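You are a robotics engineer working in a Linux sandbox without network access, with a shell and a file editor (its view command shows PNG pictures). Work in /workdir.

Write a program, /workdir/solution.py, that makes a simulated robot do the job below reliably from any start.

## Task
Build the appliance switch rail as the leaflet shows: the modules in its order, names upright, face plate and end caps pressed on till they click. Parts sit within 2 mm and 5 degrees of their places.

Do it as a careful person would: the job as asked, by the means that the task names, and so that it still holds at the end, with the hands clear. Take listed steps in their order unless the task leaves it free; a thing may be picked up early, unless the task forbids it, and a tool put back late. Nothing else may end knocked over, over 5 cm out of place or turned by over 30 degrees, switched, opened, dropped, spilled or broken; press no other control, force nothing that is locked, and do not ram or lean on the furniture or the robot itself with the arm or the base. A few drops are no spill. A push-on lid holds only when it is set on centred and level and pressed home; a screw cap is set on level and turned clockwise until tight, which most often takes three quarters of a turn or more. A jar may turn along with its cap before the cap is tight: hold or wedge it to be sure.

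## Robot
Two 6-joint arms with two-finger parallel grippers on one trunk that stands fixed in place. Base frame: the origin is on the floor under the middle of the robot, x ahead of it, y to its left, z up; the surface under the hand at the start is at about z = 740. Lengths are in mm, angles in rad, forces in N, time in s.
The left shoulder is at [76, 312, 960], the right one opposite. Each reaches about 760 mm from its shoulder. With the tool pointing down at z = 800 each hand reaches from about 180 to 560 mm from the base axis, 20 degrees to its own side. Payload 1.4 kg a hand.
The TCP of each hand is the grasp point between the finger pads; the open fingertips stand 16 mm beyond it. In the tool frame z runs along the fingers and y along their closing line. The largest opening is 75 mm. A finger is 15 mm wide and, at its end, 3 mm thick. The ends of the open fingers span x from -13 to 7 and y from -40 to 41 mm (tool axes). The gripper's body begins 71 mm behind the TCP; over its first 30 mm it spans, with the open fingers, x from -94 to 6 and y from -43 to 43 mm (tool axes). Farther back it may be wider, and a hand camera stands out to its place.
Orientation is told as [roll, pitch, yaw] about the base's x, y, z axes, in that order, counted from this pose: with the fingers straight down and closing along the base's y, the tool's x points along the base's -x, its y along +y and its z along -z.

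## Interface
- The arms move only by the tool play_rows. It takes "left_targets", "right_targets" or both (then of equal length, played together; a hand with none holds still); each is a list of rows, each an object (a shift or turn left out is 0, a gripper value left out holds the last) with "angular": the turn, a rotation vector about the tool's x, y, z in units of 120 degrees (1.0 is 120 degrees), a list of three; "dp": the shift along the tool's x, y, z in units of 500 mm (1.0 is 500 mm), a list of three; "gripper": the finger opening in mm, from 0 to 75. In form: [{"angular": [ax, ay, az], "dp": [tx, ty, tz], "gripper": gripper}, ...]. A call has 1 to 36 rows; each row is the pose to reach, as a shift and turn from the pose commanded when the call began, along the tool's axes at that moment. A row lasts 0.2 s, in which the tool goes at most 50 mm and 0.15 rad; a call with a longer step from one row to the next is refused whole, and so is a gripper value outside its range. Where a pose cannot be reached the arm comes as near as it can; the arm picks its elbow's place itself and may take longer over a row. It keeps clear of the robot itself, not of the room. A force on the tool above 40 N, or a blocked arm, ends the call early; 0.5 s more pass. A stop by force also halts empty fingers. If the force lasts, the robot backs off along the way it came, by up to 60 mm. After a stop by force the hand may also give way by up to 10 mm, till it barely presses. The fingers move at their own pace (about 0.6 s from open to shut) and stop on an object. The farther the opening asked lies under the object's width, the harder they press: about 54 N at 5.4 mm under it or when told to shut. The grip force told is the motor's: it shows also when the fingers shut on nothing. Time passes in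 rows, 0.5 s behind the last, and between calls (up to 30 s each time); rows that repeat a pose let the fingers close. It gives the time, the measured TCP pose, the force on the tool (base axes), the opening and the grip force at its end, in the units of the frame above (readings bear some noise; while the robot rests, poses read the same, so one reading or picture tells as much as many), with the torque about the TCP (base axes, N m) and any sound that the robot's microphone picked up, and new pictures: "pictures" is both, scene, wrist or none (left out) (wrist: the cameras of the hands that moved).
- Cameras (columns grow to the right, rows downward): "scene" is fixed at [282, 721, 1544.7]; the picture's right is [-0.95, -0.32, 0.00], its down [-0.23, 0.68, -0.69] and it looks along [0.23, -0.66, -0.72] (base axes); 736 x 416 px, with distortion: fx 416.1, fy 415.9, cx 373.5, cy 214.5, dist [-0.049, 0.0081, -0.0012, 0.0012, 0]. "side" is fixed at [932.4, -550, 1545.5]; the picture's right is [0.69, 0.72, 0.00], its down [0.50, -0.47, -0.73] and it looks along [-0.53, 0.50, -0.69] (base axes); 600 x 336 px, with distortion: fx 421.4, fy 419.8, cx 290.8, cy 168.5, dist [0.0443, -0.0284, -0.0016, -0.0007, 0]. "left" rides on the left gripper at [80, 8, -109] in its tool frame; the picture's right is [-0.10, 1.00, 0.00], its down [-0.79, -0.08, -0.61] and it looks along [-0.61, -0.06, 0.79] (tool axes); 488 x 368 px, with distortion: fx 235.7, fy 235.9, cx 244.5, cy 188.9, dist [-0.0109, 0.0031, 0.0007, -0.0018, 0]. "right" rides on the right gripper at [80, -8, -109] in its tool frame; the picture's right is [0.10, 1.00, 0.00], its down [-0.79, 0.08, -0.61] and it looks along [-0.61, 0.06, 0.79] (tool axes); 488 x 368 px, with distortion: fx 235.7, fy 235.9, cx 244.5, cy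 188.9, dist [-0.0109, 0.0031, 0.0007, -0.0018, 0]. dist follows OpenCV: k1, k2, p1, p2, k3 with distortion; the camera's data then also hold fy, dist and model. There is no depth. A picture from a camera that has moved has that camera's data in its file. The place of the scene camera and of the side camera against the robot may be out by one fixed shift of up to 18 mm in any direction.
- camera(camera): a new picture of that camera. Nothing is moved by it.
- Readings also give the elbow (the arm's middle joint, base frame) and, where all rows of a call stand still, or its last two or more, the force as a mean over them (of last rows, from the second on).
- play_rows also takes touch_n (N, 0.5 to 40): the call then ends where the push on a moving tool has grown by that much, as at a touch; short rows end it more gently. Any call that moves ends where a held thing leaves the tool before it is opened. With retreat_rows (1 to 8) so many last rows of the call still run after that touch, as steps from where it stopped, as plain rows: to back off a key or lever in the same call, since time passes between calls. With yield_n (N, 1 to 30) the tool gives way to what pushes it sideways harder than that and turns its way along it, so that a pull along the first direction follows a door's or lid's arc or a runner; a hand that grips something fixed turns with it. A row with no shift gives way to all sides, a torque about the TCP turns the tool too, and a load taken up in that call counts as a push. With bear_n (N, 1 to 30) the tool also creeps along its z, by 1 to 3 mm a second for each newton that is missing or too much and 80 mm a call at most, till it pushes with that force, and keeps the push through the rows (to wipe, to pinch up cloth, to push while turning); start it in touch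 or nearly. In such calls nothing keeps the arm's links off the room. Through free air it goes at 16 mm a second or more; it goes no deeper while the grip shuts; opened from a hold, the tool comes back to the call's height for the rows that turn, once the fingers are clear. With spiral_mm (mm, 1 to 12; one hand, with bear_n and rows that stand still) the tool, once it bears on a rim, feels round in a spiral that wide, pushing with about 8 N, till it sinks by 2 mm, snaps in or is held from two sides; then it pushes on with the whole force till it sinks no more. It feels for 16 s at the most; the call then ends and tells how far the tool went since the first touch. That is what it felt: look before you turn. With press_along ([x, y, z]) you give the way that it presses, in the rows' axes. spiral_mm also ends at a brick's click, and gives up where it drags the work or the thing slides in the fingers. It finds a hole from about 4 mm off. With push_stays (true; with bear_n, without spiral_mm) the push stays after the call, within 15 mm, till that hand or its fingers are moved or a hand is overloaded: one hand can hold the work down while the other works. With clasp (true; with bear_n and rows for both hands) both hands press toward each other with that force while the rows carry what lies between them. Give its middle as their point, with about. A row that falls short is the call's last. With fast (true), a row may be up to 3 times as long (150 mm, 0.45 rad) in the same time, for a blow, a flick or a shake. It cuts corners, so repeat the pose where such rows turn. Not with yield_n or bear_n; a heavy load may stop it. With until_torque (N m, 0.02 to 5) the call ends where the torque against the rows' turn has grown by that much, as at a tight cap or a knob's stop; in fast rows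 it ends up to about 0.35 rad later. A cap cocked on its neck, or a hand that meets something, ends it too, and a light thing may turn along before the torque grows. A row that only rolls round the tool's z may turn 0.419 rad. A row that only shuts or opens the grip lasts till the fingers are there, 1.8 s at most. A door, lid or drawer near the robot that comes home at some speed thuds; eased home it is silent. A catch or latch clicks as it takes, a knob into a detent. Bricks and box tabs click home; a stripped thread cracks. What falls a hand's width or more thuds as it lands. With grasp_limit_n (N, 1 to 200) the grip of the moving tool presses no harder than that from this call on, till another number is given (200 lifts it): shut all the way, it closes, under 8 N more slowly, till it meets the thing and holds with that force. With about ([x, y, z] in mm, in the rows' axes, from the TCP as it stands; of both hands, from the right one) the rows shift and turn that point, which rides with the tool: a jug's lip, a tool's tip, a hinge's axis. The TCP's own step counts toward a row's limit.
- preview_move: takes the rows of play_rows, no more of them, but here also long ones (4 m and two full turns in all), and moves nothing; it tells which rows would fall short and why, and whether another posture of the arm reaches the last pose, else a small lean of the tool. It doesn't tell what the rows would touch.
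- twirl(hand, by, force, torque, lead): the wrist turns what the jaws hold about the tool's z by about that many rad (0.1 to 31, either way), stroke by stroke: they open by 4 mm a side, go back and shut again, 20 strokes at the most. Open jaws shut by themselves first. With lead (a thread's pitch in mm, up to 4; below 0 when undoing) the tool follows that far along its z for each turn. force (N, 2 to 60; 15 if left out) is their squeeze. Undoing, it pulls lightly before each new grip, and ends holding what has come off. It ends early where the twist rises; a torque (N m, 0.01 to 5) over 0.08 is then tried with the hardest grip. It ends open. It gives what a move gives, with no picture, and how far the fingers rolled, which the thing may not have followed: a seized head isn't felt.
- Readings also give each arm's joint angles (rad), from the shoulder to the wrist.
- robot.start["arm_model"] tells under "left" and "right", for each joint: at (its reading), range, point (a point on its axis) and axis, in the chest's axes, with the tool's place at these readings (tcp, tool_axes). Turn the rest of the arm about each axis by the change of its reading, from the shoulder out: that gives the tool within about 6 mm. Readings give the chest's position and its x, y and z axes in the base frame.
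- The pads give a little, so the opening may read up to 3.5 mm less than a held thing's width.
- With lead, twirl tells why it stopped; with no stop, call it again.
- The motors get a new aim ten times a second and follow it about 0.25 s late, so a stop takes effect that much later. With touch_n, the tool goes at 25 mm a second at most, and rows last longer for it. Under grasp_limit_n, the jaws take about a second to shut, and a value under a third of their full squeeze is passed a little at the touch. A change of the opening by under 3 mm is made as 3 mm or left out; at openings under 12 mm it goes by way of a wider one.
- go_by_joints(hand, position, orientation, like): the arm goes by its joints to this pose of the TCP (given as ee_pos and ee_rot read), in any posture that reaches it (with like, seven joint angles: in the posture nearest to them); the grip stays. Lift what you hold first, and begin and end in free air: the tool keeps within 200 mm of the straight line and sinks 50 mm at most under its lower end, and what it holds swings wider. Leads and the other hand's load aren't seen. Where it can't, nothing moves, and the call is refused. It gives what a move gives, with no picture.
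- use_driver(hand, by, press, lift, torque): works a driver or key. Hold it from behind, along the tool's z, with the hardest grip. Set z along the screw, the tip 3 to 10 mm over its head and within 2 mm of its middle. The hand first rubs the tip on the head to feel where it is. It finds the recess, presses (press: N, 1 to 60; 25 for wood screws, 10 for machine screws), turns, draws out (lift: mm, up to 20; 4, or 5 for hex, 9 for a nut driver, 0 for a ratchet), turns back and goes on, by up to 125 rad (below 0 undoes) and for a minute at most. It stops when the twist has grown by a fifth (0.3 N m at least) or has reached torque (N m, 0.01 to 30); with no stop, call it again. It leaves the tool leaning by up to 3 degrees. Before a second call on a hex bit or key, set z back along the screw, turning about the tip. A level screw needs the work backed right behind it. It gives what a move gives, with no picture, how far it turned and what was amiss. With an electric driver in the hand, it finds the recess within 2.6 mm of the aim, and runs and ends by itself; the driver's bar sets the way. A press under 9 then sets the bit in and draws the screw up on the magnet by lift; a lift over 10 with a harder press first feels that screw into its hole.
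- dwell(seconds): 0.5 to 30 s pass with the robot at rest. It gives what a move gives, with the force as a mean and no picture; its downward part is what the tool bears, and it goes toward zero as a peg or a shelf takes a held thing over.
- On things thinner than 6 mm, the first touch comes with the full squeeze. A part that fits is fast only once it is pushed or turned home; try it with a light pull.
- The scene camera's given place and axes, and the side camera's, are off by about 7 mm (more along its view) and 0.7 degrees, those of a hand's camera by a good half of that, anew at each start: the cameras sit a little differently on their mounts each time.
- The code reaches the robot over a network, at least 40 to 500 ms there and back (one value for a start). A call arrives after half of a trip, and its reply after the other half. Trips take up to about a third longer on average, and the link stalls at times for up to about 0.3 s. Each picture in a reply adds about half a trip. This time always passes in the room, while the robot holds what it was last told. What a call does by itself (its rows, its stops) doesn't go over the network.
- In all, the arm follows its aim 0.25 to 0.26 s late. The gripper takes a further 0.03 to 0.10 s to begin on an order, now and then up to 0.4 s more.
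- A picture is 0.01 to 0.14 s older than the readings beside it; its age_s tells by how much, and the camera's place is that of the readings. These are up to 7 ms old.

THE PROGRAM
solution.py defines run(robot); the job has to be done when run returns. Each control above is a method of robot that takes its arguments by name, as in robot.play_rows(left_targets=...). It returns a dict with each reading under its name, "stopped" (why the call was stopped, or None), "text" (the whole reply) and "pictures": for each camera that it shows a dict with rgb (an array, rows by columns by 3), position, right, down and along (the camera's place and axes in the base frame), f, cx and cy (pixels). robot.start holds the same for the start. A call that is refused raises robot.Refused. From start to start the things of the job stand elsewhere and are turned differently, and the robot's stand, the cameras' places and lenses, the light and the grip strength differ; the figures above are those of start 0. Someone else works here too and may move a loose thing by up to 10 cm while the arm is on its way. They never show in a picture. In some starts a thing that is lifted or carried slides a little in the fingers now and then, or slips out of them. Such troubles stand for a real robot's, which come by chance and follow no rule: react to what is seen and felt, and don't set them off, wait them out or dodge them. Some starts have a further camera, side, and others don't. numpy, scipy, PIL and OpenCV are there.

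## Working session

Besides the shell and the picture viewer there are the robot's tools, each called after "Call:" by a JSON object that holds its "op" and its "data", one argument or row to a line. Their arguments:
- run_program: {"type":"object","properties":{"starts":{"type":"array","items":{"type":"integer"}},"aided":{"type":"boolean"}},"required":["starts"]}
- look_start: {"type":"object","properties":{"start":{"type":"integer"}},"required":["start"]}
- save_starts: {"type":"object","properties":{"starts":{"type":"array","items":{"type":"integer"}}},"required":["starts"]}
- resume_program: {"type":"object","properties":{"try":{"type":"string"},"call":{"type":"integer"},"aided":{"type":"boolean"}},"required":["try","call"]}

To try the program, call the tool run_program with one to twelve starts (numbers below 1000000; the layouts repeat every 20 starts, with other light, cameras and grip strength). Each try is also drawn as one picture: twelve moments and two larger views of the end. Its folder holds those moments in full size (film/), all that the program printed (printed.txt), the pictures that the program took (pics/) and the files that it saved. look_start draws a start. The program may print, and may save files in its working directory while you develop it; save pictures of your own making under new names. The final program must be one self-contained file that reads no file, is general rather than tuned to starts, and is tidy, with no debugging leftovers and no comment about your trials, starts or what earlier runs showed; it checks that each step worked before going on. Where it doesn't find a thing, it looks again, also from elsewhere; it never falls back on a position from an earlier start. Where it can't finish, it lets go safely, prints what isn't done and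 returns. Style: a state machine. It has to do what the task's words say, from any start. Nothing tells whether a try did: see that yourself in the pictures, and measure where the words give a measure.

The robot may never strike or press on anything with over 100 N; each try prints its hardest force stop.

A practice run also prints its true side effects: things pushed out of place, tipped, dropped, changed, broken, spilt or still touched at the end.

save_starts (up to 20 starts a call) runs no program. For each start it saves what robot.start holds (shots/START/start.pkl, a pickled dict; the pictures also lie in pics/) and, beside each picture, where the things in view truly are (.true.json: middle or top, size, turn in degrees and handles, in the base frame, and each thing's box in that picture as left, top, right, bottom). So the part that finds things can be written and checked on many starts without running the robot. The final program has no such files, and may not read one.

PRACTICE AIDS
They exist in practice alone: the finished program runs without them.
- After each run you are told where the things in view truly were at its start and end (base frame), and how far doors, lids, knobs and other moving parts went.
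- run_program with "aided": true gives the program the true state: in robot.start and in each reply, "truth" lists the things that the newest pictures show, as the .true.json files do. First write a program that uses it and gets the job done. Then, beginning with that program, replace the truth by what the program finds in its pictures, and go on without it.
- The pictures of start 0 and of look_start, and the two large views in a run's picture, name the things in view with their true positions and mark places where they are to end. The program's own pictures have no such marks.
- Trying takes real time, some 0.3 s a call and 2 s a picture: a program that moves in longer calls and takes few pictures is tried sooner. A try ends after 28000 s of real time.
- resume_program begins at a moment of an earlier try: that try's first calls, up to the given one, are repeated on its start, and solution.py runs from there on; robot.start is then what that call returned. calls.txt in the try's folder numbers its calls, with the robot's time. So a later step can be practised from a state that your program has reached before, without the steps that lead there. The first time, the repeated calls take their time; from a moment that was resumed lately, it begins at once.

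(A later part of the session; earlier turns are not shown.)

```bash
cd /workdir && cat src/c_view.py src/d_belief.py
```

```text
# --------------------------------------------------------------------------- pictures

# Outline of the left hand's shut fingers as its camera sees them, in the tool frame.
FINGER_OUTLINE = np.array([
    [(5.8, -25.3, -57.8), (6.2, -24.8, -52.9), (6.0, -7.45, -11.1), (6.1, -1.8, 19.2),
     (1.6, -0.3, 16.85), (-5.25, -0.1, 16.2), (-18.1, -0.2, 2.55), (-54.7, -2.4, -40.55)],
    [(3.9, 24.95, -65.2), (5.95, 23.3, -48.9), (6.0, 7.4, -11.0), (6.0, 2.55, 15.7),
     (5.1, 0.35, 16.65), (-4.9, 0.15, 16.05), (-17.1, 0.2, 2.9), (-45.9, 2.05, -29.45)]])
FINGER_TIP = np.array([0.5, 0.0, 16.3])


def finger_outlines(side, opening):
    outlines = FINGER_OUTLINE + np.array([-Y, Y])[:, None] * opening / 2
    return outlines * (1, 1 if side == "left" else -1, 1)


def twisted(twists, points):
    """The points moved by each of the twists."""
    turned = np.array([rotation(twist[3:]).T for twist in twists], np.float32)
    return points.astype(np.float32) @ turned + twists[:, None, :3].astype(np.float32)


def climb(score, cov, tries):
    """The twist of the best score, from ever narrower random draws with the covariance cov."""
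    random, root = np.random.default_rng(0), np.linalg.cholesky(cov + 1e-10 * np.eye(6))
    best = np.zeros((1, 6))
    for width, count, keep in ((1.4, tries, 16), (0.45, tries // 2, 6), (0.15, tries // 4, 1)):
        draws = np.r_[best, best[np.arange(count) % len(best)] + width * random.standard_normal((count, 6))]
        best = draws[np.argsort(0.002 * (draws ** 2).sum(1) - score(draws @ root.T))[:keep]]
    return root @ best[0]


def direction_of(normal):
    return np.round(np.arctan2(normal[:, 1], normal[:, 0]) * 8 / np.pi).astype(int) % 8


def edge_strengths(image):
    """Edge strength from 0 to 1 for eight directions of the edge's normal."""
    smooth = cv2.GaussianBlur(image, (0, 0), 0.8)
    gx, gy = cv2.Sobel(smooth, -1, 1, 0) / 8, cv2.Sobel(smooth, -1, 0, 1) / 8
    slopes = np.array([np.linalg.norm(gx * np.cos(a) + gy * np.sin(a), axis=2) for a in np.arange(8) * np.pi / 8], np.float32)
    strengths = np.maximum(slopes - 1.2 * np.roll(slopes, 4, 0), 0)
    return strengths / (strengths + 4)


def hsv(rgb):
    """Hue in degrees, saturation and value from 0 to 1."""
    rgb = np.asarray(rgb, np.float32)
    return np.moveaxis(cv2.cvtColor(rgb.reshape(1, -1, 3) / 255, cv2.COLOR_RGB2HSV).reshape(rgb.shape), -1, 0)


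class View:
    """One picture with its camera model. T is the camera's pose."""

    def __init__(self, picture):
        self.rgb = picture["rgb"]
        self.height, self.width = self.rgb.shape[:2]
        self.focal = np.array([picture["f"], picture.get("fy", picture["f"])])
        self.centre = np.array([picture["cx"], picture["cy"]]) - 0.5
        self.dist = np.array(picture.get("dist", np.zeros(5)), float)
        u, _, vt = np.linalg.svd(np.array([picture["right"], picture["down"], picture["along"]]).T)
        self.T = pose(picture["position"], u @ vt)
        self.image = cv2.GaussianBlur(12 * np.sqrt(self.rgb.astype(np.float32) + 6), (0, 0), 0.6)
        self.mask = np.zeros((self.height, self.width), np.uint8)
        self.maps = None
        wooden = self.wood() > 0.9
        self.wood_colour = np.percentile(self.rgb[wooden], 60, axis=0) if wooden.sum() > 2000 else None

    def pixels(self, points):
        """Pixels of points given in the camera frame."""
        depth = np.maximum(points[..., 2], 1e-3)
        x, y = np.clip(points[..., 0] / depth, -2, 2), np.clip(points[..., 1] / depth, -2, 2)
        k1, k2, p1, p2 = self.dist[:4].tolist()
        r2 = x * x + y * y
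        radial = 1 + k1 * r2 + k2 * r2 * r2
        bent = np.stack([x * radial + 2 * p1 * x * y + p2 * (r2 + 2 * x * x),
                         y * radial + 2 * p2 * x * y + p1 * (r2 + 2 * y * y)], -1)
        return bent * self.focal + self.centre

    def project(self, points):
        return self.pixels(carry(inverse(self.T), points))

    def cells(self, points):
        """Rows and columns of the pixels nearest to points given in the camera frame."""
        uv = self.pixels(points).round().astype(int)
        return np.clip(uv[..., 1], 0, self.height - 1), np.clip(uv[..., 0], 0, self.width - 1)

    def sample(self, uv, image=None):
        uv = uv.astype(np.float32)
        image = self.image if image is None else image
        return cv2.remap(image, uv[..., 0], uv[..., 1], cv2.INTER_LINEAR, borderMode=cv2.BORDER_REPLICATE)

    def clear(self, uv):
        """Which pixels lie in the picture and aren't hidden by the gripper."""
        u, v = uv[..., 0], uv[..., 1]
        inside = (u > 3) & (u < self.width - 4) & (v > 3) & (v < self.height - 4)
        return inside & (self.mask[(v * inside).astype(int), (u * inside).astype(int)] == 0)

    def hide_gripper(self, outlines, mount):
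        fingers = self.pixels(carry(inverse(mount), outlines))
        for uv in fingers:
            polygon = np.r_[uv, [(uv[-1, 0], self.height), (uv[0, 0], self.height)]]
            cv2.fillPoly(self.mask, [polygon.round().astype(np.int32)], 1)
        self.mask[int(fingers[:, 0, 1].min()) - 8:] = 1
        self.mask = cv2.dilate(self.mask, np.ones((7, 7), np.uint8))

    def visible(self, part, parts):
        """Indices of the part's edge points that this camera can see."""
        shape, T = part.shape, part.world
        eye = carry(inverse(T), self.T[:3, 3])
        rays = eye - shape.points
        facing = np.einsum("nkj,nj->nk", shape.normals, rays).max(1) > 0.08 * np.linalg.norm(rays, axis=1)
        local = carry(inverse(self.T) @ T, shape.points)
        index = np.flatnonzero(facing & (local[:, 2] > 30) & self.clear(self.pixels(local)))
        for other in parts:
            if not len(index):
                break
            M = inverse(other.world) @ T
            points = carry(M, shape.points[index])
            rays = carry(M, eye) - points
            share = np.clip(((other.shape.centre - points) * rays).sum(1) / (rays * rays).sum(1), 0, 1)
            near = np.linalg.norm(points + share[:, None] * rays - other.shape.centre, axis=1) < other.shape.radius + 1
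            if not near.any():
                continue
            points, rays = points[near, None], rays[near, None] + 1e-9
            shrink, start = (0.3, 0.0) if other is part else (-0.5, 0.005)
            a = (other.shape.boxes[:, 0] + shrink - points) / rays
            b = (other.shape.boxes[:, 1] - shrink - points) / rays
            enter, leave = np.minimum(a, b).max(2), np.maximum(a, b).min(2)
            near[near] = ((enter < leave) & (leave > start) & (enter < 1) & ((enter > start) | (other is not part))).any(1)
            index = index[~near]
        return index

    def edges(self, M, points, along):
        """Camera points, pixels, pixel normals and pixels per mm of edges in the frame M."""
        local = carry(M, points)
        uv = self.pixels(local)
        tangent = (self.pixels(local + 0.1 * along @ M[:3, :3].T) - uv) * 10
        scale = np.maximum(np.linalg.norm(tangent, axis=1), 1e-9)
        return local, uv, np.c_[-tangent[:, 1], tangent[:, 0]] / scale[:, None], scale

    def find_edges(self, uv, normal, spread):
        """Offset along the normal and weight of the best edge near each pixel."""
        reach = int(2 * spread + 1.5)
        steps = np.arange(-reach - 0.5, reach + 0.6, 0.5)
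        line = uv[:, None] + steps[:, None] * normal[:, None]
        tangent = np.c_[normal[:, 1], -normal[:, 0]][:, None]
        profile = sum(self.sample(line + k * tangent) for k in (-1, 0, 1)) / 3
        slope = np.linalg.norm(profile[:, 2:] - profile[:, :-2], axis=2)
        before, at, after, steps = slope[:, :-2], slope[:, 1:-1], slope[:, 2:], steps[2:-2]
        score = (at >= before) * (at > after) * at / (at + 12) * np.exp(-steps ** 2 / (2 * spread ** 2))
        best = np.arange(len(uv)), score.argmax(1)
        a, b, c = before[best], at[best], after[best]
        offset = steps[best[1]] + 0.5 * np.clip(0.5 * (a - c) / np.minimum(a - 2 * b + c, -1e-6), -1, 1)
        return offset, np.clip((b - 3) / 10, 0, 1) * (score[best] > 0)

    def pull(self, local, normal):
        """How the pixels move along their normals with a twist of the points about the camera."""
        depth = local[:, 2:]
        linear = self.focal[0] * np.c_[normal, -(normal * local[:, :2]).sum(1, keepdims=True) / depth] / depth
        return np.c_[linear, np.cross(local, linear)]

    def edge_maps(self):
        if self.maps is None:
            self.maps = np.array([cv2.GaussianBlur(np.where(self.mask > 0, np.float32(0.15), strength), (0, 0), 0.8)
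                                  for strength in edge_strengths(self.image)])
        return self.maps

    def wood(self):
        """How much each pixel looks like the board's wood, from 0 to 1."""
        hue, saturation, _ = hsv(cv2.GaussianBlur(self.rgb, (0, 0), 1.0))
        return np.clip((saturation - 0.2) / 0.12, 0, 1) * np.clip((14 - np.abs(hue - 29)) / 5, 0, 1)

    def flatten(self, T, half, step, image):
        """An image as it lies on the xy plane of T, rows along x, and which of its cells are in view."""
        xs, ys = (np.arange(-h, h + 1e-6, step) for h in half)
        uv = self.project(carry(T, np.stack(np.broadcast_arrays(xs[:, None], ys[None], 0.0), -1)))
        return self.sample(uv, image), self.clear(uv)

    def search(self, chosen, parts, cov, tries=1200):
        """The twist of the chosen parts about the camera, drawn from cov, that fits the edges best."""
        if [part.kind for part in chosen] == ["board"] and tries > 1200:
            return self.search_wood(chosen[0], cov, tries)
        found = []
        for part in chosen:
            index = self.visible(part, parts)
            if len(index):
                found.append(self.edges(inverse(self.T) @ part.world, part.shape.points[index], part.shape.along[index]))
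        if sum(len(local) for local, *_ in found) < 12:
            return np.zeros(6)
        local, _, normal, scale = (np.concatenate(column) for column in zip(*found))
        some = np.random.default_rng(0).permutation(len(local))[:260]
        local, weight, direction = local[some], np.minimum(scale[some], 2), direction_of(normal[some])
        maps = self.edge_maps()

        def score(twists):
            return maps[(direction, *self.cells(twisted(twists, local)))] @ weight / weight.sum()

        return climb(score, cov, tries)

    def search_wood(self, board, cov, tries):
        """The twist of the board about the camera that lays its outline where the wood ends."""
        M = inverse(self.T) @ board.T
        top = np.flatnonzero((board.shape.points[:, 2] == 0) & (carry(M, board.shape.points)[:, 2] > 60))[::2]
        points, outward = board.shape.points[top], board.shape.normals[top, 1]
        near = ((inverse(M)[:3, 3] - points) * outward).sum(1) > 0
        inner, outer = carry(M, points - 5 * outward), carry(M, points + 5 * outward - np.outer(near, BOARD_THICK * Z))
        wood = np.where(self.mask > 0, 0.4, cv2.GaussianBlur(self.wood(), (0, 0), 1.5))
        wood[[0, -1]] = wood[:, [0, -1]] = 0.4
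        return climb(lambda twists: (wood[self.cells(twisted(twists, inner))] - wood[self.cells(twisted(twists, outer))]).mean(1), cov, tries)


def fit_mount(view, side, opening, nominal):
    """The camera's true pose in the tool frame, from the outline of the fingers in its picture."""
    points, along, inward = [], [], []
    for outline, sign in zip(finger_outlines(side, opening), (1, -1) if side == "left" else (-1, 1)):
        for a, b, count in zip(outline, outline[1:], (5, 14, 10, 1, 4, 8, 12)):
            for share in (np.arange(count) + 0.5) / count:
                points.append(a + (b - a) * share)
                along.append((b - a) / np.linalg.norm(b - a))
                inward.append(sign)
    points, along = np.array(points), np.array(along)
    local, _, normal, _ = view.edges(inverse(nominal), points, along)
    shifts = np.array(np.meshgrid(*[np.arange(-8, 8.1)] * 3)).reshape(3, -1).T
    uv = view.pixels(local + shifts[:, None])
    grey = cv2.GaussianBlur(view.image.sum(2), (0, 0), 1.0)
    contrast = (view.sample(uv - 1.5 * normal, grey) - view.sample(uv + 1.5 * normal, grey)) * inward
    mount = nominal @ pose(-shifts[(contrast / (np.abs(contrast) + 40)).sum(1).argmax()])
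    prior = np.diag(1 / np.array([3, 3, 3, 0.004, 0.004, 0.004]) ** 2)
    for spread in (3, 2, 2, 1.5, 1.2, 1, 1):
        local, uv, normal, _ = view.edges(inverse(mount), points, along)
        offset, weight = view.find_edges(uv, normal, spread)
        weight = 3 * weight / (1 + (2 * offset / spread) ** 2)
        J = -view.pull(local, normal)
        away = to_twist(inverse(nominal) @ mount)
        mount = mount @ from_twist(np.linalg.solve(prior + (J.T * weight) @ J, J.T @ (weight * offset) - prior @ away))
    return mount


# --------------------------------------------------------------------------- the filter

POOR_MATCH = 0.65


def spread6(flat, high, tip, spin):
    """Covariance of a part's pose: mm sideways, mm up, degrees of tipping, degrees about z."""
    return np.diag(np.r_[flat, flat, high, np.radians([tip, tip, spin])] ** 2)


def in_grip(part, across, slide, rock, swing):
    """Covariance of a held part: it slides and swings between the pads more than across them."""
    M = adjoint(inverse(part.T))
    return M @ np.diag(np.r_[slide, across, slide, np.radians([rock, swing, rock])] ** 2) @ M.T


class Belief:
    """Joint Kalman filter over the reading errors of the arms and the poses of the parts."""

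    def __init__(self):
        self.cov = np.zeros((0, 0))
        self.rows = {}
        self.parts = []

    def enter(self, thing, cov):
        """Takes a thing in, or forgets what was known about it."""
        if thing not in self.rows:
            self.rows[thing] = slice(len(self.cov), len(self.cov) + len(cov))
            self.cov = np.pad(self.cov, (0, len(cov)))
            if isinstance(thing, Part):
                self.parts.append(thing)
        rows = self.rows[thing]
        self.cov[rows], self.cov[:, rows] = 0, 0
        self.cov[rows, rows] = cov

    def forget(self, part):
        self.enter(part, np.eye(6))
        self.parts.remove(part)

    def anchor(self, board, arms, flat, spin):
        """Lets the board define the room's frame; the doubt about its place goes to both arms alike."""
        self.enter(board, spread6(0.1, 0.3, 0.02, 0.01))
        common = np.zeros((len(self.cov), 3))
        for arm in arms:
            first = self.rows[arm].start
            common[first, 2] = arm.axes[0, 2]
            common[first + 12:first + 15] = np.c_[X, Y, np.cross(Z, arm.pivots[0] - board.T[:3, 3])]
        self.cov += common @ np.diag([flat ** 2, flat ** 2, np.radians(spin) ** 2]) @ common.T

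    def loosen(self, thing, cov):
        self.cov[self.rows[thing], self.rows[thing]] += cov

    def fade(self, arm, keep, noise):
        """Lets the passing share of an arm's error decay while the arm moves."""
        rows = slice(self.rows[arm].stop - 6, self.rows[arm].stop)
        arm.error[-6:] *= keep
        self.cov[rows] *= keep
        self.cov[:, rows] *= keep
        self.cov[rows, rows] += noise

    def correct(self, step):
        for thing, rows in self.rows.items():
            thing.correct(step[rows])

    def snapshot(self):
        return self.cov.copy(), [(thing, thing.T if isinstance(thing, Part) else thing.error.copy()) for thing in self.rows]

    def restore(self, snapshot):
        self.cov = snapshot[0].copy()
        for thing, state in snapshot[1]:
            if isinstance(thing, Part):
                thing.T = state
            else:
                thing.correct(state - thing.error)

    def observe(self, arm, view, ignore=()):
        """Fits the picture; where the fit is poor, tries again with more freedom."""
        parts = [part for part in self.parts if part not in ignore and part.holder in (None, arm)]
        before = self.snapshot()
        score = self.update(arm, view, parts)
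        poor = [part for part in parts if part.seen > 40 and part.match < POOR_MATCH and part.kind != "board"]
        if poor or score < 0.75:
            first, matches = self.snapshot(), [(part.seen, part.match) for part in parts]
            self.restore(before)
            if score < 0.75:
                self.loosen(arm, np.diag(np.r_[np.zeros(21), [3.0] * 3, [0.012] * 3] ** 2))
            for part in poor:
                self.loosen(part, in_grip(part, 0.3, 4.0, 0.5, 6.0) if part.holder else spread6(2.5, 0, 0, np.degrees(2 / part.shape.radius)))
            if self.update(arm, view, parts) < score + 0.01:
                self.restore(first)
                view.T = arm.camera
                for part, (seen, match) in zip(parts, matches):
                    part.seen, part.match = seen, match

    def doubt(self, part):
        """Roughly how far, in mm, the part's edges may lie from where they are thought to be."""
        variance = np.diag(self.cov)[self.rows[part]]
        return np.sqrt(variance[:3].max() + variance[3:].max() * part.shape.radius ** 2)

    def update(self, arm, view, parts):
        """One filter step with a picture of the arm's camera. Returns the share of edges that match."""
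        rows, prior = self.rows[arm], np.linalg.inv(self.cov)
        total = np.zeros(len(prior))
        vague = [part for part in parts if self.doubt(part) > (1.5 if part.holder else 2.5)]
        groups = [(arm, [part for part in parts if not part.holder and part not in vague])]
        for thing, chosen in groups + [(part, [part]) for part in vague]:
            view.T, own = arm.camera, self.rows[thing]
            J = -arm.camera_jacobian() if thing is arm else adjoint(inverse(view.T) @ thing.world)
            cov = J @ self.cov[own, own] @ J.T
            twist = view.search(chosen, parts, cov, 6000 if np.trace(cov[3:, 3:]) > 0.04 ** 2 else 1200)
            step = np.zeros(len(prior))
            step[own] = self.cov[own, own] @ J.T @ np.linalg.solve(cov + 1e-10 * np.eye(6), twist)
            total += step
            self.correct(step)
        for stage, spread in enumerate((2.5, 2.0, 1.6, 1.3, 1.1, 1.1) if len(parts) > 1 else (4, 4, 3, 2.5, 2, 1.6, 1.3, 1.1)):
            view.T = arm.camera
            if stage % 2 == 0:
                shown = [(part, view.visible(part, parts)) for part in parts]
            found = []
            for part, index in shown:
                part.seen, part.match = len(index), 0.0
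                if len(index):
                    points = part.shape.points[index]
                    _, uv, normal, scale = view.edges(inverse(view.T) @ part.world, points, part.shape.along[index])
                    offset, weight = view.find_edges(uv, normal, spread)
                    part.match = np.mean((np.abs(offset) < 1) & (weight > 0.1))
                    found.append((part, points, uv + offset[:, None] * normal, normal, weight * np.minimum(scale / 1.5, 1)))
            for _ in range(2):
                information, gradient = prior.copy(), -prior @ total
                to_camera, camera_jacobian = inverse(arm.camera), arm.camera_jacobian()
                for part, points, target, normal, weight in found:
                    M = to_camera @ part.world
                    local = carry(M, points)
                    miss = ((target - view.pixels(local)) * normal).sum(1)
                    weight = 0.7 * weight / (1 + (2 * miss / spread) ** 2)
                    pull = view.pull(local, normal)
                    chain = np.zeros((6, len(prior)))
                    chain[:, self.rows[part]] = adjoint(M)
                    if part.holder is not arm:
                        chain[:, rows] = -camera_jacobian
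                    information += chain.T @ ((pull.T * weight) @ pull) @ chain
                    gradient += chain.T @ (pull.T @ (weight * miss))
                step = np.linalg.solve(information, gradient)
                total += step
                self.correct(step)
        view.T = arm.camera
        cov = np.linalg.inv(information)
        self.cov = (cov + cov.T) / 2
        weights = [np.sqrt(part.seen) for part in parts]
        return np.dot(weights, [part.match for part in parts]) / max(sum(weights), 1)
```

```bash
cd /workdir && cat src/e_arm.py src/f_find.py
```

```text
# --------------------------------------------------------------------------- the arms

JOINTS = [0, 1, 3, 4, 5, 6]
STIFFNESS = np.array([80, 80, 80, 10, 10, 10]) * 1000.0
FRICTION_LAG = np.array([3.5, 17, 12, 8, 8, 7]) / 1000
BACKLASH = np.array([0.003, 0, 0, 0, 0, 0])
FLEX = np.array([0.1, 0.1, 0.04, 0.05, 0.12, 0.08])
# Errors of the readings: joint offsets, joint flex, base shift, fixed and passing twist of the tool.
ERROR_SPREAD = np.r_[0.02, 0.03, 0.05, 0.07, 0.05, 0.05, [0.04] * 6, [5.0] * 6, [0.01] * 3, [1.3] * 3, [0.004] * 3]
STRAIGHTEST_ELBOW, EASY = 0.3, 0.6


class Trouble(Exception):
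    """A step didn't work."""


class Lost(Trouble):
    def __init__(self, part):
        super().__init__(f"the {part.name} isn't where it was")
        self.part = part


class Arm:
    """One arm, steered in joint space with allowance for its soft, sticky joints."""

    def __init__(self, robot, side, belief):
        self.robot, self.side, self.belief = robot, side, belief
        self.sign = 1 if side == "left" else -1
        model, chest = robot.start["arm_model"][side], np.array(robot.start["chest position"])
        self.zero = np.array(model["at"])[JOINTS]
        self.limits = np.array(model["range"])[JOINTS].T
        self.pivots = np.array(model["point"])[JOINTS] + chest
        axes = np.array(model["axis"])[JOINTS]
        self.axes = axes / np.linalg.norm(axes, axis=1, keepdims=True)
        u, _, vt = np.linalg.svd(np.array(model["tool_axes"]).T)
        self.zero_tool = pose(np.array(model["tcp"]) + chest, u @ vt)
        self.error = np.zeros(len(ERROR_SPREAD))
        belief.enter(self, np.diag(ERROR_SPREAD ** 2))
        self.sag, self.lag = np.zeros(6), FRICTION_LAG.copy()
        self.held, self.adrift, self.clicked = None, True, False
        self.q = np.array(robot.start[side + "_joint angles"])[JOINTS]
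        self.ordered, self.slack = self.q, np.zeros(6)
        self.read(robot.start)
        self.ordered, self.last_look = self.q, self.tool
        view = View(robot.start["pictures"][side])
        self.mount = fit_mount(view, side, self.opening, inverse(self.reading) @ view.T)

    def forward(self, q):
        """Pose of the tool and its Jacobian in the base frame."""
        T, axes, pivots = np.eye(4), [], []
        for axis, pivot, angle in zip(self.axes, self.pivots, q - self.zero):
            axes.append(T[:3, :3] @ axis)
            pivots.append(carry(T, pivot))
            R = rotation(axis * angle)
            T = T @ pose(pivot - R @ pivot, R)
        T = T @ self.zero_tool
        return T, np.hstack([np.cross(axes, T[:3, 3] - np.array(pivots)), axes]).T

    def solve(self, T, q, low=-np.inf, high=np.inf):
        """Joint angles near q and within bounds for a pose of the model, and the distance that remains."""
        scale = np.array([1, 1, 1, 200, 200, 200])
        q = np.clip(q, low, high)
        for _ in range(60):
            now, J = self.forward(q)
            miss = np.r_[T[:3, 3] - now[:3, 3], rotvec_of(T[:3, :3] @ now[:3, :3].T)] * scale
            J = J * scale[:, None]
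            step = np.linalg.solve(J.T @ J + 20 * np.eye(6), J.T @ miss)
            J = J * ~((q <= low) & (step < 0) | (q >= high) & (step > 0))
            step = np.linalg.solve(J.T @ J + 20 * np.eye(6), J.T @ miss)
            if np.abs(step).max() < 2e-5:
                break
            q = np.clip(q + step * min(1, 0.3 / np.abs(step).max()), low, high)
        return q, np.linalg.norm(miss)

    def joints_for(self, T, q):
        """Joint readings at which the unloaded tool truly has the pose T, and the distance that remains."""
        offsets, base, tool = self.error[:6], self.error[12:15], self.error[15:21] + self.error[21:]
        low, high = self.limits[0] + 0.04, self.limits[1] - 0.04
        low[2] = STRAIGHTEST_ELBOW
        q, miss = self.solve(pose(-base) @ T @ inverse(from_twist(tool)), q + offsets, low + offsets, high + offsets)
        return q - offsets, miss

    def ease(self, T):
        """How far a pose is from a straight elbow and from the joints' stops; 0 if it is out of reach."""
        q, miss = self.joints_for(T, self.zero)
        return 0.0 if miss > 0.5 else min(q[2], 0.1 + 4 * np.abs(self.limits - q).min())

    def eased(self, T):
        """The pose T, leaning outward as far as is needed to reach it with ease."""
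        outward = (T[:3, 3] - self.pivots[0]) * (1, 1, 0)
        axis = np.cross(outward / np.linalg.norm(outward), Z)
        best = 0.0, T
        for lean in range(0, 40, 3):
            leaning = about(T[:3, 3], turn(axis, lean)) @ T
            ease = self.ease(leaning)
            if ease > EASY:
                return leaning
            if ease > best[0] + 0.05:
                best = ease, leaning
        return best[1]

    def correct(self, step):
        self.error += step
        self.locate()

    def locate(self):
        self.links = self.q - self.slack - (FLEX + self.error[6:12]) * self.load
        T, self.jacobian = self.forward(self.links + self.error[:6])
        self.tool = pose(self.error[12:15]) @ T @ from_twist(self.error[15:21] + self.error[21:])

    @property
    def camera(self):
        return self.tool @ self.mount

    def camera_jacobian(self):
        """Twist of the camera in its own frame for a change of each error term."""
        to_tool = adjoint(pose(R=self.tool[:3, :3].T))
        joints = to_tool @ self.jacobian
        return adjoint(inverse(self.mount)) @ np.hstack([joints, -joints * self.load, to_tool[:, :3], np.eye(6), np.eye(6)])

    def read(self, reply):
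        roll, pitch, yaw = np.degrees(reply[self.side + "_ee_rot"])
        self.reading = pose(reply[self.side + "_ee_pos"]) @ turn(Z, yaw) @ turn(Y, pitch) @ turn(X, roll) @ DOWN
        self.q = self.solve(self.reading, np.array(reply[self.side + "_joint angles"])[JOINTS])[0]
        stretch = self.ordered - self.q - self.sag
        self.load = stretch - np.clip(stretch, -self.lag, self.lag)
        self.opening = reply[self.side + "_grip_width"]
        self.force = np.array(reply[self.side + "_ft_force"])
        self.reply = reply
        self.clicked |= any(line.startswith("heard") and ("snap" in line or "click" in line) for line in reply["text"].split("\n"))
        self.locate()

    def play(self, orders, grip=None, **options):
        """Sends joint orders as rows."""
        steps = [self.ordered]
        for order in orders:
            distance, angle = gap(self.forward(steps[-1])[0], self.forward(order)[0])
            count = int(max(distance / 45, angle / 8)) + 1
            steps.extend(np.linspace(steps[-1], order, count + 1)[1:])
        for first in range(1, len(steps), 36):
            chunk, origin = steps[first:first + 36], inverse(self.forward(self.ordered)[0])
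            twists = [to_twist(origin @ self.forward(order)[0]) for order in chunk]
            rows = [{"dp": list(t[:3] / 500), "angular": list(t[3:] / np.radians(120))} for t in twists]
            if grip is not None:
                rows = [dict(row, gripper=float(grip)) for row in rows]
            reply = self.robot.play_rows(**{self.side + "_targets": rows}, **options)
            for order in chunk:
                q = np.clip(self.q, order - self.sag - self.lag, order - self.sag + self.lag)
                self.q, self.slack = q, np.clip(self.slack + q - self.q, -BACKLASH, BACKLASH)
            self.ordered = chunk[-1]
            self.read(reply)
            if reply["stopped"]:
                self.ordered, self.adrift = self.q, True
                self.read(reply)
                raise Trouble(f"the {self.side} arm was stopped: {reply['stopped']}")

    def follow(self, poses, forces=None, grip=None, **options):
        """Leads the tool through true poses, one a row, pushing with the given forces."""
        links, orders = self.links, []
        lead = np.clip((self.ordered - self.q - self.sag) / self.lag, -1, 1)
        slack = self.slack
        for k, T in enumerate(poses):
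            previous, (links, miss) = links, self.joints_for(T, links)
            if miss > 25:
                raise Trouble(f"the {self.side} hand can't reach {T[:3, 3].round()}")
            lead = np.clip(lead + (links - previous) / (0.1 * self.lag), -1, 1)
            slack = np.clip(slack + (links - previous) * 10, -BACKLASH, BACKLASH)
            q = links + slack
            orders.append(q + self.sag + lead * self.lag)
            if forces is not None:
                orders[-1] += (1 + FLEX) * (self.forward(q)[1].T @ forces[k]) / STIFFNESS
        self.play(orders, grip, **options)
        if forces is None and not self.adrift:
            miss = np.clip(q - self.q, -0.02, 0.02) * (np.abs(lead) > 0.9)
            self.sag += 0.4 * miss
            self.lag = np.clip(self.lag + 0.15 * miss * lead, 0.4 * FRICTION_LAG, 2 * FRICTION_LAG)

    def move(self, *waypoints, pace=35.0, grip=None, **options):
        """Moves through free air along straight lines and eases into the last pose."""
        poses, start = [], self.tool
        for T in waypoints:
            distance, angle = gap(start, T)
            length = max(distance / pace, angle / min(6.5, pace / 3), 0.5)
            shares = np.arange(1, int(length) + 2) / (int(length) + 1)
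            if T is waypoints[-1]:
                last = 1 - 1 / len(shares)
                shares = np.r_[shares[:-1], 1 - (1 - last) * np.array([0.4, 0.12, 0.02, 0])]
            poses += [blend(start, T, share) for share in shares]
            start = T
        self.follow(poses, grip=grip, **options)

    def grip(self, opening, **options):
        self.play([self.ordered] * 3, opening, **options)

    def bear(self, force):
        """Presses straight down with a force."""
        aim, before = self.forward(self.ordered)[0], self.force[2]
        reply = self.robot.play_rows(**{self.side + "_targets": [{"dp": [0.0, 0.0, 0.0]}] * 10},
                                     bear_n=force, press_along=list(aim[:3, :3].T @ -Z))
        height = self.reading[2, 3]
        self.read(reply)
        J = self.forward(self.q)[1]
        stiffness = np.linalg.inv((J / STIFFNESS) @ J.T)[2, 2]
        crept = height - self.reading[2, 3] + (self.force[2] - before) / stiffness
        self.ordered = self.q if reply["stopped"] else self.solve(shift(z=-crept) @ aim, self.ordered)[0]
        self.read(reply)
        self.adrift = True

    def settle(self):
        """After a press the robot's aim is known only roughly; a move by the joints sets it anew."""
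        if self.adrift:
            reply = self.robot.go_by_joints(hand=self.side, position=self.reply[self.side + "_ee_pos"],
                                            orientation=self.reply[self.side + "_ee_rot"],
                                            like=self.reply[self.side + "_joint angles"])
            self.ordered, self.adrift = self.q, False
            self.read(reply)

    def snap(self):
        view = View(self.robot.camera(camera=self.side)["pictures"][self.side])
        view.hide_gripper(finger_outlines(self.side, self.opening), self.mount)
        view.T = self.camera
        return view

    def look(self, ignore=(), touching=False, view=None):
        """Takes a picture and brings the filter up to date with it."""
        view = view or self.snap()
        distance, angle = gap(self.last_look, self.tool)
        keep = np.exp(-distance / 200 - angle / 50 - (0.5 if touching else 0.06))
        self.belief.fade(self, keep, np.diag(ERROR_SPREAD[-6:] ** 2) * (1 - keep ** 2))
        self.locate()
        for part in self.belief.parts:
            if part.holder:
                self.belief.loosen(part, in_grip(part, 0.05, 0.15, 0.1, 0.4))
            elif part.kind != "board":
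                self.belief.loosen(part, spread6(0.08, 0, 0, np.degrees(0.05 / part.shape.radius)))
        self.belief.observe(self, view, ignore)
        self.last_look = self.tool
        return view


# --------------------------------------------------------------------------- finding things


def find_board(view):
    """The board's pose from a fixed camera, and how well its outline fits, from 0 to 1."""
    step, half, band = 5.0, (500.0, 800.0), 20.0
    best = 0.0, None
    wood = view.wood()
    xs, ys = (np.abs(np.arange(-h - band, h + band + 1, step)) - h for h in BOARD_HALF)
    beyond = np.maximum(xs[:, None], ys[None])
    inner, outer = (beyond < 0) & (beyond >= -band), beyond > 0
    template = (inner / inner.sum() - outer / outer.sum()).astype(np.float32)
    for yaw in np.arange(-90, 90, 1.0):
        plane = shift(500, 0, BOARD_Z) @ turn(Z, yaw)
        flat, shown = view.flatten(plane, half, step, wood)
        _, fit, _, (column, row) = cv2.minMaxLoc(cv2.matchTemplate(flat * shown, template, cv2.TM_CCORR))
        if fit > best[0]:
            best = fit, plane @ shift(*(np.array([row, column]) * step + BOARD_HALF + band - half))
    return best


# Colours as log(red / green), log(blue / green) and a share of log(green), against pale grey.
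TINTS = {"red": (1.07, -0.2, -0.4), "yellow": (0.2, -1.0, -0.05), "green": (-0.58, -0.64, -0.18),
         "blue": (-0.3, 0.55, -0.24), "pale": (0.02, -0.03, 0.0), "dark": (0.0, 0.02, -0.27),
         "wood": (0.13, -0.23, -0.04), "brown": (0.17, -0.24, -0.4)}


def tint(rgb):
    red, green, blue = np.moveaxis(np.log(np.asarray(rgb, np.float32) + 3), -1, 0)
    return np.stack([red - green, blue - green, 0.3 * green], -1)


def colours_at(view, points):
    return view.sample(view.project(points)[None], view.rgb)[0].astype(float)


def colour_of(view, part, parts):
    """Name of the colour that the part's faces have in the picture; the board's wood sets the white."""
    index, shape = view.visible(part, parts), part.shape
    rays = carry(inverse(part.world), view.T[:3, 3]) - shape.points[index]
    normals = shape.normals[index]
    facing = np.einsum("nkj,nj->nk", normals, rays) > 0.3 * np.linalg.norm(rays, axis=1, keepdims=True)
    if part.kind == "cap":
        facing &= normals[..., 2] > 0.9
    inside = (shape.points[index, None] - 2.5 * normals[:, ::-1])[facing]
    if len(inside) < 10 or view.wood_colour is None:
        return None
    seen = tint(np.median(colours_at(view, carry(part.world, inside)), axis=0)) - tint(view.wood_colour) + TINTS["wood"]
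    name = min(TINTS, key=lambda name: np.linalg.norm(seen - TINTS[name]))
    # The black caps gleam on top, and the pale modules are dark in the shade.
    return {("cap", "pale"): "dark", ("module", "dark"): "pale"}.get((part.kind, name), name)


def likely_places(view, shape, rest, plane, half, count):
    """Poses on a patch of the plane in which the shape's top outline fits the picture, best first."""
    step, pad = 1.5, int(shape.radius / 3) + 1
    points, along = carry(rest, shape.points), shape.along @ rest[:3, :3].T
    top = ((shape.normals @ rest[2, :3]).max(1) > 0.9) & (np.abs(along[:, 2]) < 0.2)
    top &= points[:, 2] > points[top, 2].max() - 7
    some = np.random.default_rng(0).permutation(np.flatnonzero(top))[:100]
    points, along = points[some], along[some]
    flat, shown = view.flatten(plane @ shift(z=np.median(points[:, 2])), half, step, view.image)
    maps = [cv2.dilate(np.where(shown, strength, np.float32(0.1)), np.ones((3, 3)))[::2, ::2] for strength in edge_strengths(flat)]
    rows, columns = maps[0].shape
    maps = np.pad(np.array(maps), ((0, 0), (pad, pad), (pad, pad)), constant_values=0.1)
    best, best_yaw = np.zeros((2, rows, columns), np.float32)
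    turned = 180 if np.allclose(rest[:3, :3], np.diag(np.diag(rest)[:3])) else 360
    for yaw in np.arange(-turned / 2, turned / 2, np.degrees(3 / shape.radius)):
        R = turn(Z, yaw)[:3, :3]
        cells = np.round((points @ R.T)[:, :2] / (2 * step)).astype(int) + pad
        directions = direction_of((along @ R.T)[:, :2] * (1, -1))
        fit = sum(maps[k, row:row + rows, column:column + columns] for k, (row, column) in zip(directions, cells))
        best_yaw[fit > best] = yaw
        best = np.maximum(best, fit)
    peaks = np.argwhere(best == cv2.dilate(best, np.ones((3, 3))))
    peaks = peaks[np.argsort(-best[tuple(peaks.T)])[:count]]
    return [plane @ shift(*(peak * 2 * step - half)) @ turn(Z, best_yaw[tuple(peak)]) @ rest for peak in peaks]


def fit_part(view, part, parts, high):
    """Shifts the part till its edges fit the picture, and returns how well they do, from 0 to 1."""
    M = adjoint(inverse(view.T) @ pose(carry(part.T, part.shape.centre)))
    cov = M @ spread6(2.0, high, 0.1, np.degrees(2.5 / part.shape.radius)) @ M.T
    part.T = view.T @ from_twist(view.search([part], parts, cov, 300)) @ inverse(view.T) @ part.T
    index = view.visible(part, parts)
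    if len(index) < 0.25 * len(part.shape.points):
        return 0.0
    _, uv, normal, _ = view.edges(inverse(view.T) @ part.T, part.shape.points[index], part.shape.along[index])
    offset, weight = view.find_edges(uv, normal, 1.1)
    good = weight * (np.abs(offset) < 1)
    if part.shape.radius < 100:
        return good.mean()
    stretch = np.digitize(part.shape.points[index, 1], (-100, 100))
    return np.mean([(good[stretch == k].sum() + 1) / ((stretch == k).sum() + 4) for k in range(3)])


def overlap(a, b, margin):
    """Whether two parts, seen from above, come within the margin of each other."""
    rectangles = []
    for part in (a, b):
        centre, (width, length), angle = cv2.minAreaRect(carry(part.world, part.shape.points)[:, :2].astype(np.float32))
        rectangles.append((centre, (width + margin, length + margin), angle))
    return cv2.rotatedRectangleIntersection(*rectangles)[0] != cv2.INTERSECT_NONE


def candidates(view, kind, rest, plane, half, parts, high):
    """Parts of this kind that the picture may show on a patch of the plane, each with its match."""
    found = []
    for T in likely_places(view, SHAPES[kind], rest, plane, half, 10 if kind in LONG else 60):
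        part = Part(kind, T)
        if not any(overlap(part, other, 8 if other.kind in LONG else -6) for other in parts):
            part.match = fit_part(view, part, parts + [part], high)
            if part.match > 0.4:
                part.colour = colour_of(view, part, parts + [part])
                found.append(part)
    return found


def gland_side(views, trough):
    """1 if the black gland is at the trough's +y end, else -1."""
    darkness = []
    for end in (1, -1):
        points = carry(trough.T, [(x, end * y, 20) for x in (-3, 0, 3) for y in (156, 160, 164)])
        shown = [view for view in views if view.clear(view.project(points)).all()]
        darkness.append(np.median([np.median(colours_at(view, points)) for view in shown]))
    return 1 if darkness[0] < darkness[1] else -1


def upside_down(view, module):
    """Whether a coloured module shows its white window, which belongs above the name, on its -x side."""
    def whiteness(side):
        points = [(side * x, y, MODULE_HIGH) for x in (8.5, 9.5, 10.5) for y in (-3, -1, 1, 3)]
        return np.median(colours_at(view, carry(module.T, points)).min(1))

    return whiteness(-1) > 1.25 * whiteness(1)


def read_leaflet(view):
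    """What goes into each slot, from the gland on, by the drawing from above; None if it isn't seen."""
    rgb = cv2.GaussianBlur(view.rgb, (0, 0), 1.0)
    shade = tint(rgb) - tint(cv2.morphologyEx(cv2.GaussianBlur(rgb, (0, 0), 1.5), cv2.MORPH_CLOSE, np.ones((31, 31))))
    ink = -shade[..., 2] / 0.3
    smooth = cv2.GaussianBlur(ink, (0, 0), 2.0)
    blots = np.argwhere((smooth == cv2.dilate(smooth, np.ones((7, 7)))) & (smooth > 0.6) & (view.mask == 0))[:, ::-1]
    hues = np.array([TINTS[name][:2] for name in COLOURS])
    hues /= np.linalg.norm(hues, axis=1, keepdims=True)
    black = [(x, y) for x in (-12, 0, 12) for y in (CAP_Y, -CAP_Y)]
    paper = [(x, y) for x in (-47, 47) for y in np.linspace(-CAP_Y, CAP_Y, 9)]
    best = 0.15, None
    for (a, b), perspective in product(permutations(blots, 2), (-0.06, -0.03, 0, 0.03, 0.06)):
        if not 55 < np.linalg.norm(a - b) < 170:
            continue

        def at(image, points):
            x, y = np.transpose(points) / CAP_Y
            y, half = (y + perspective) / (1 + perspective * y), (a - b) / 2
            return view.sample(((a + b) / 2 + np.outer(y, half) + np.outer(x, (half[1], -half[0])))[None], image)[0]

        gland, beyond = at(ink, [(0, 161), (0, -168)])
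        if at(ink, black).min() < 0.5 or at(ink, paper).max() > 0.3 or gland < beyond + 0.3:
            continue
        strength = at(shade, [(0, y) for y in SLOT_Y])[:, :2] @ hues.T
        slots = dict(zip(strength.argmax(0), COLOURS))
        clarity = strength.max(0).min() - np.abs(np.delete(strength, list(slots), 0)).max()
        if len(slots) == 4 and clarity > best[0]:
            best = clarity, [slots.get(slot, "pale") for slot in range(8)]
    return best[1]
```

```bash
cd /workdir && cat src/g_plan.py src/h_hand.py
```

```text
# --------------------------------------------------------------------------- choosing grasps

# For each kind: the fingertips' place, the hand's yaw, its tilts in order of liking (degrees),
# the part's width there and the opening. All are for the left hand; the right one is its mirror image.
FITTING = {"grid": ((1, 0, 7), 0, (31, 34, 37), 61.1, 75),
           "module": ((0, 0, 34), -90, (10, 5, 14, 0, 18, 21), 30, 46),
           "plate": ((0, 0, 3.5), -90, (12, 16, 20), 54, 70),
           "cap": ((0, 0, 14.5), -90, (15, 10, 5, 20), 53, 70)}
CARRYING = {"grid": ((1, 56, 7), 0, (33, 36, 39), 61.1, 75),
            "module": ((0, 0, 34), 0, (15, 25, 35), 21, 37),
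            "plate": ((-2, 103, 9.5), 0, (33, 36, 39), 43.85, 58),
            "cap": ((0, 0, 16), 0, (15, 25, 35), 23, 39)}
AMPLE, SCANT = 0.85, 0.48


def raised(T, height):
    return shift(z=height) @ T


class Grasp:
    """Where an arm's tool stands in a part's frame, and how wide the part is there."""

    def __init__(self, arm, tip, yaw, tilt, width, opening, cost):
        self.arm, self.tip, self.width, self.opening, self.cost = arm, np.array(tip, float), width, opening, cost
        self.T = pose(tip) @ pointing(yaw, tilt) @ pose(-FINGER_TIP)

    def ease(self, T):
        """How easily the arm holds a part so at the pose T."""
        return min(AMPLE, self.arm.ease(raised(T @ self.T, 10)))

    def free(self, T, others):
        """Whether the open hand keeps off the other parts while the part has the pose T."""
        points = carry(T @ self.T, hand_points(self.opening))
        for other in others:
            local = carry(inverse(other.T), points)
            if np.any(np.all((local > other.shape.low - 1.5) & (local < other.shape.high + 1.5), axis=1)):
                return False
        return True


def hand_points(opening):
    """Points on the fingers, the gripper's body and the camera, in the tool frame."""
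    points = list(product((-94, -70, -45, -20, 6), (-43, -20, 0, 20, 43), (-71, -101)))
    points += product((70, 95), (-25, 0, 25), (-97, -121))
    for z, share, side in product((16.3, 10, 3, -5, -15, -30, -45), np.linspace(0, 1, 5), (1, -1)):
        back, thick = -5.3 - 0.88 * (16.3 - z), np.interp(z, (-53, -11, 16.3), (25, 7.4, 3))
        points.append((6 + share * (back - 6), side * (opening / 2 + thick + share * (3 - thick)), z))
    return points


def grasps(table, kind, arms, turned=0):
    tip, yaw, tilts, width, opening = table[kind]
    return [Grasp(arm, carry(turn(Z, turned), np.multiply(tip, (1, arm.sign, 1))), yaw * arm.sign + turned, tilt, width, opening, 0.025 * rank)
            for arm in arms for rank, tilt in enumerate(tilts)]


class Plan:
    """A part, how to grip it, and where to stand it if it can't go straight to its seat."""

    def __init__(self, merit, part, grasp, spot=None):
        self.merit, self.part, self.grasp, self.spot = merit, part, grasp, spot


def direct_plans(part, seat, arms, others):
    for grasp in grasps(FITTING, part.kind, arms):
        ease = min(grasp.ease(part.T), grasp.ease(seat))
        if ease > SCANT and grasp.free(part.T, others):
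            yield Plan(ease - grasp.cost, part, grasp)


def relay_plans(part, seat, arms, others, board):
    """Ways to stand the part on the table in front of the board, such that it can be fitted from there."""
    def usable(choice, T):
        eases = [(grasp.ease(T), grasp) for grasp in choice if grasp.free(T, others)]
        return [(ease, grasp) for ease, grasp in eases if ease > STRAIGHTEST_ELBOW]

    firsts = usable([grasp for table in (FITTING, CARRYING) for turned in (0, 180) for grasp in grasps(table, part.kind, arms, turned)], part.T)
    seconds = [grasp for grasp in grasps(FITTING, part.kind, arms) if grasp.ease(seat) > SCANT]
    places = product((170, -170), (0,)) if part.kind in LONG else product((-55, 0, 55, -120, 120), range(-135, 181, 45))
    for y, yaw in places:
        spot = board.T @ shift(-BOARD_HALF[0] - 53, y, TABLE_Z - BOARD_Z) @ turn(Z, yaw)
        if any(overlap(Part(part.kind, spot), other, 15) for other in others):
            continue
        onward = max((ease - grasp.cost for ease, grasp in usable(seconds, spot)), default=0)
        if onward > EASY:
            distance, angle = gap(part.T, spot)
            for ease, grasp in firsts:
                ease = min(ease, grasp.ease(spot))
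                if ease > STRAIGHTEST_ELBOW and grasp.free(spot, others):
                    yield Plan(ease + onward - grasp.cost - distance / 5000 - angle / 1000, part, grasp, spot)


# --------------------------------------------------------------------------- handling

FAINT_MATCH = 0.5


def travel(arm, goal, height, grip=None):
    """Goes to goal by way of the given height of the TCP."""
    def over(T):
        return arm.eased(raised(T, max(0.0, height - T[2, 3])))

    waypoints = [over(T) for T in (arm.tool, goal) if T[2, 3] < height - 3]
    if arm.held and arm.tool[2, 3] < height - 30:
        waypoints.insert(0, arm.eased(raised(arm.tool, 14)))
    if np.linalg.norm(arm.tool[:2, 3] - goal[:2, 3]) < 10 and gap(arm.tool, goal)[1] < 15:
        waypoints = []
    arm.move(*waypoints, arm.eased(goal), grip=grip)


def back_off(arm, height=35):
    arm.move(arm.eased(raised(arm.tool, height)), pace=14)
    arm.settle()


def home_in(arm, goal, tolerance, part):
    """Moves and looks till the tool is at goal(), which each look may change."""
    for _ in range(3):
        arm.move(goal(), pace=14)
        view = arm.look()
        if part.match < FAINT_MATCH:
            raise Lost(part)
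        distance, angle = gap(arm.tool, goal())
        if distance < tolerance and angle < 1.5:
            break
    if distance > tolerance + 2.5:
        raise Trouble(f"the {arm.side} hand doesn't get into place with the {part.name}")
    return view


def approach(arm, part, grasp):
    """Brings the open hand over a part and returns the picture from there."""
    travel(arm, raised(part.T @ grasp.T, 35), 860, grip=grasp.opening)
    view = arm.look()
    if part.match < FAINT_MATCH:
        raise Lost(part)
    if gap(arm.tool, raised(part.T @ grasp.T, 35))[0] > 5:
        view = home_in(arm, lambda: arm.eased(raised(part.T @ grasp.T, 25)), 3.0, part)
    return view


def take(arm, part, grasp):
    """Lowers the hand onto a part and grips it."""
    home_in(arm, lambda: part.T @ grasp.T, 2.2, part)
    arm.grip(0)
    if abs(arm.opening - grasp.width + 1) > 3.5:
        raise Trouble(f"the fingers didn't close on the {part.name}")
    held = inverse(arm.tool) @ part.T
    closing = held[:3, :3] @ grasp.T[:3, 1]
    middle = carry(held, grasp.tip)
    part.T = shift(y=-middle[1]) @ about(middle, pose(R=rotation(np.cross(closing, Y)))) @ held
    part.holder, arm.held, arm.clicked = arm, part, False
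    arm.belief.enter(part, in_grip(part, 0.4, 0.6, 0.4, 0.8))


def bring(arm, T, clearance):
    """Carries the held part to the pose T, its underside at the height clearance on the way."""
    part = arm.held
    travel(arm, T @ inverse(part.T), clearance + arm.tool[2, 3] - part.world[2, 3])
    arm.belief.loosen(part, in_grip(part, 0.1, 0.8, 0.2, 1.2))
    arm.look()


def let_go(arm, opening, rest):
    """Opens the fingers and backs off; the part stays on a level support at the height of the pose rest."""
    part, now = arm.held, arm.held.world
    part.T, part.holder, arm.held = shift(now[0, 3], now[1, 3], rest[2, 3]) @ turn(Z, heading(now)), None, None
    arm.belief.enter(part, spread6(1.0, 0.2, 0.1, np.degrees(0.7 / part.shape.radius)))
    arm.grip(opening)
    back_off(arm)
    arm.look()


def lead_part(arm, stages, pushed=(0, 0, 0)):
    """Leads the held part through (pose, force, rows) stages."""
    part = arm.held
    start, pushed = part.world, np.asarray(pushed, float)
    poses, forces = [], []
    for T, force, rows in stages:
        for share in np.arange(1, rows + 1) / rows:
            now = blend(start, T, share)
            poses.append(now @ inverse(part.T))
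            push = pushed + (force - pushed) * share
            forces.append(np.r_[push, np.cross(carry(poses[-1], FINGER_TIP) - poses[-1][:3, 3], push)])
        start, pushed = T, force
    arm.follow(poses, forces)


def cornered(mouth, corner, back, height, roll, pitch):
    """A part's pose with its corner lowest, drawn back from the mouth's corner by (x, y) mm."""
    side = np.sign(corner)
    lean = turn(Y, side[0] * roll) @ turn(X, -side[1] * pitch)
    return mouth @ shift(-side[0] * back[0], -side[1] * back[1], height) @ about(corner, lean)


def set_down(arm, T, opening):
    """Stands the held part on the table."""
    part = arm.held
    bring(arm, raised(T, 15), 825)
    lead_part(arm, [(raised(T, 2), 0 * Z, 3), (raised(T, -2), -1.5 * Z, 3), (raised(T, -2), -1.5 * Z, 1)])
    lead_part(arm, [(part.world, 0 * Z, 2)])
    let_go(arm, opening, T)


def fit_grid(arm, seat, end):
    grid, corner = arm.held, np.array([23.5, 125 * arm.sign, 0])

    def at(back, height, roll, pitch):
        return cornered(seat() @ shift(z=GRID_SINK), corner, back, height, roll, pitch)

    bring(arm, at((4, 5), 30, 0, 0), 810)
    home_in(arm, lambda: at((4, 5), 5, 8, 1.2) @ inverse(grid.T), 2.0, grid)
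    across, along = (seat()[:3, :3] * np.sign(corner)).T[:2]
    lead_part(arm, [(at((4, 5), -4, 8, 1.2), -Z, 4), (at((4, 0), -4, 8, 1.2), 4 * along - Z, 5),
                    (at((4, 0), -4, 8, -0.3), 4 * along - 2 * Z, 4), (at((0, 0), -5, 8, 0), 3 * (across + along) - 2 * Z, 5),
                    (at((0, 0), -6, 0, 0), 3 * (across + along - Z), 5), (seat(), -7 * Z, 4), (seat(), -Z, 4)])


def fit_module(arm, seat, end):
    module, corner = arm.held, np.array([-17.5, 10.6 * arm.sign, 0])

    def at(back, height, roll, pitch):
        return cornered(seat() @ shift(z=MODULE_SINK), corner, (back, back), height, roll, pitch)

    bring(arm, at(3, 24, 5, 8), 822)
    home_in(arm, lambda: at(3, 5, 5, 8) @ inverse(module.T), 1.8, module)
    inward = seat()[:3, :3] @ np.sign(corner)
    lead_part(arm, [(at(3, -2, 5, 8), -0.5 * Z, 3), (at(0, -4, 5, 8), 2.5 * inward - Z, 5),
                    (at(0, -8, 4, 6), 2 * inward - 2 * Z, 3), (at(0, -12, 0, 0), inward - 2 * Z, 3),
                    (seat(), -2 * Z, 4), (seat(), -6 * Z, 2), (seat(), -Z, 3)])


def fit_plate(arm, seat, end):
    """Leans the plate so that the near edges of its windows slip down beside the modules' heads first."""
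    plate = arm.held

    def at(back, height, roll):
        return seat() @ shift(-back, 0, 12.2 + height) @ about((-15.7, 0, 11.5), turn(Y, -roll))

    bring(arm, at(2.5, 22, 8), 822)
    home_in(arm, lambda: at(2.5, 4, 8) @ inverse(plate.T), 1.2, plate)
    across, along = seat()[:3, :2].T
    touching = at(2.5, -3, 8)
    lead_part(arm, [(at(2.5, -2, 8), -Z, 4), (touching, 2.5 * along - 2 * Z, 3), (touching, -2.5 * along - 2 * Z, 6),
                    (touching, 2.5 * along - 2 * Z, 6), (touching, -2 * Z, 3), (at(0, -4, 8), 3 * across - 2 * Z, 5),
                    (at(0, -6, 0), 2 * across - 3 * Z, 5), (seat(), -3 * Z, 4)])


def fit_cap(arm, seat, end):
    """Leans the cap, slides its near pin into its hole and levels it."""
    cap = arm.held

    def at(back, height, roll):
        return seat() @ shift(back, 0.7 * end, PIN_LONG + height) @ about((-17.5, 0, 0), turn(Y, -roll))

    bring(arm, at(2.5, 20, 8), 822)
    home_in(arm, lambda: at(2.5, 3, 16) @ inverse(cap.T), 1.2, cap)
    across = seat()[:3, 0]
    lead_part(arm, [(at(2.5, -2, 16), -Z, 5), (at(0, -3, 16), -2.5 * across - 2 * Z, 6), (at(0, -4, 8), -1.5 * across - 2 * Z, 3),
                    (at(0, -5, 0), -0.5 * across - 2 * Z, 3), (at(0, -9, 0), -3 * Z, 4)])


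def press_home(arm):
    """Pushes the held part down till it clicks, then eases off."""
    part, pushed = arm.held, -18 * Z
    lead_part(arm, [(part.world, pushed, 8), (part.world, pushed, 2)], -3 * Z)
    if not arm.clicked:
        arm.bear(29)
        pushed = -25 * Z
    lead_part(arm, [(part.world, 0 * Z, 6), (part.world, 0 * Z, 1)], pushed)
```

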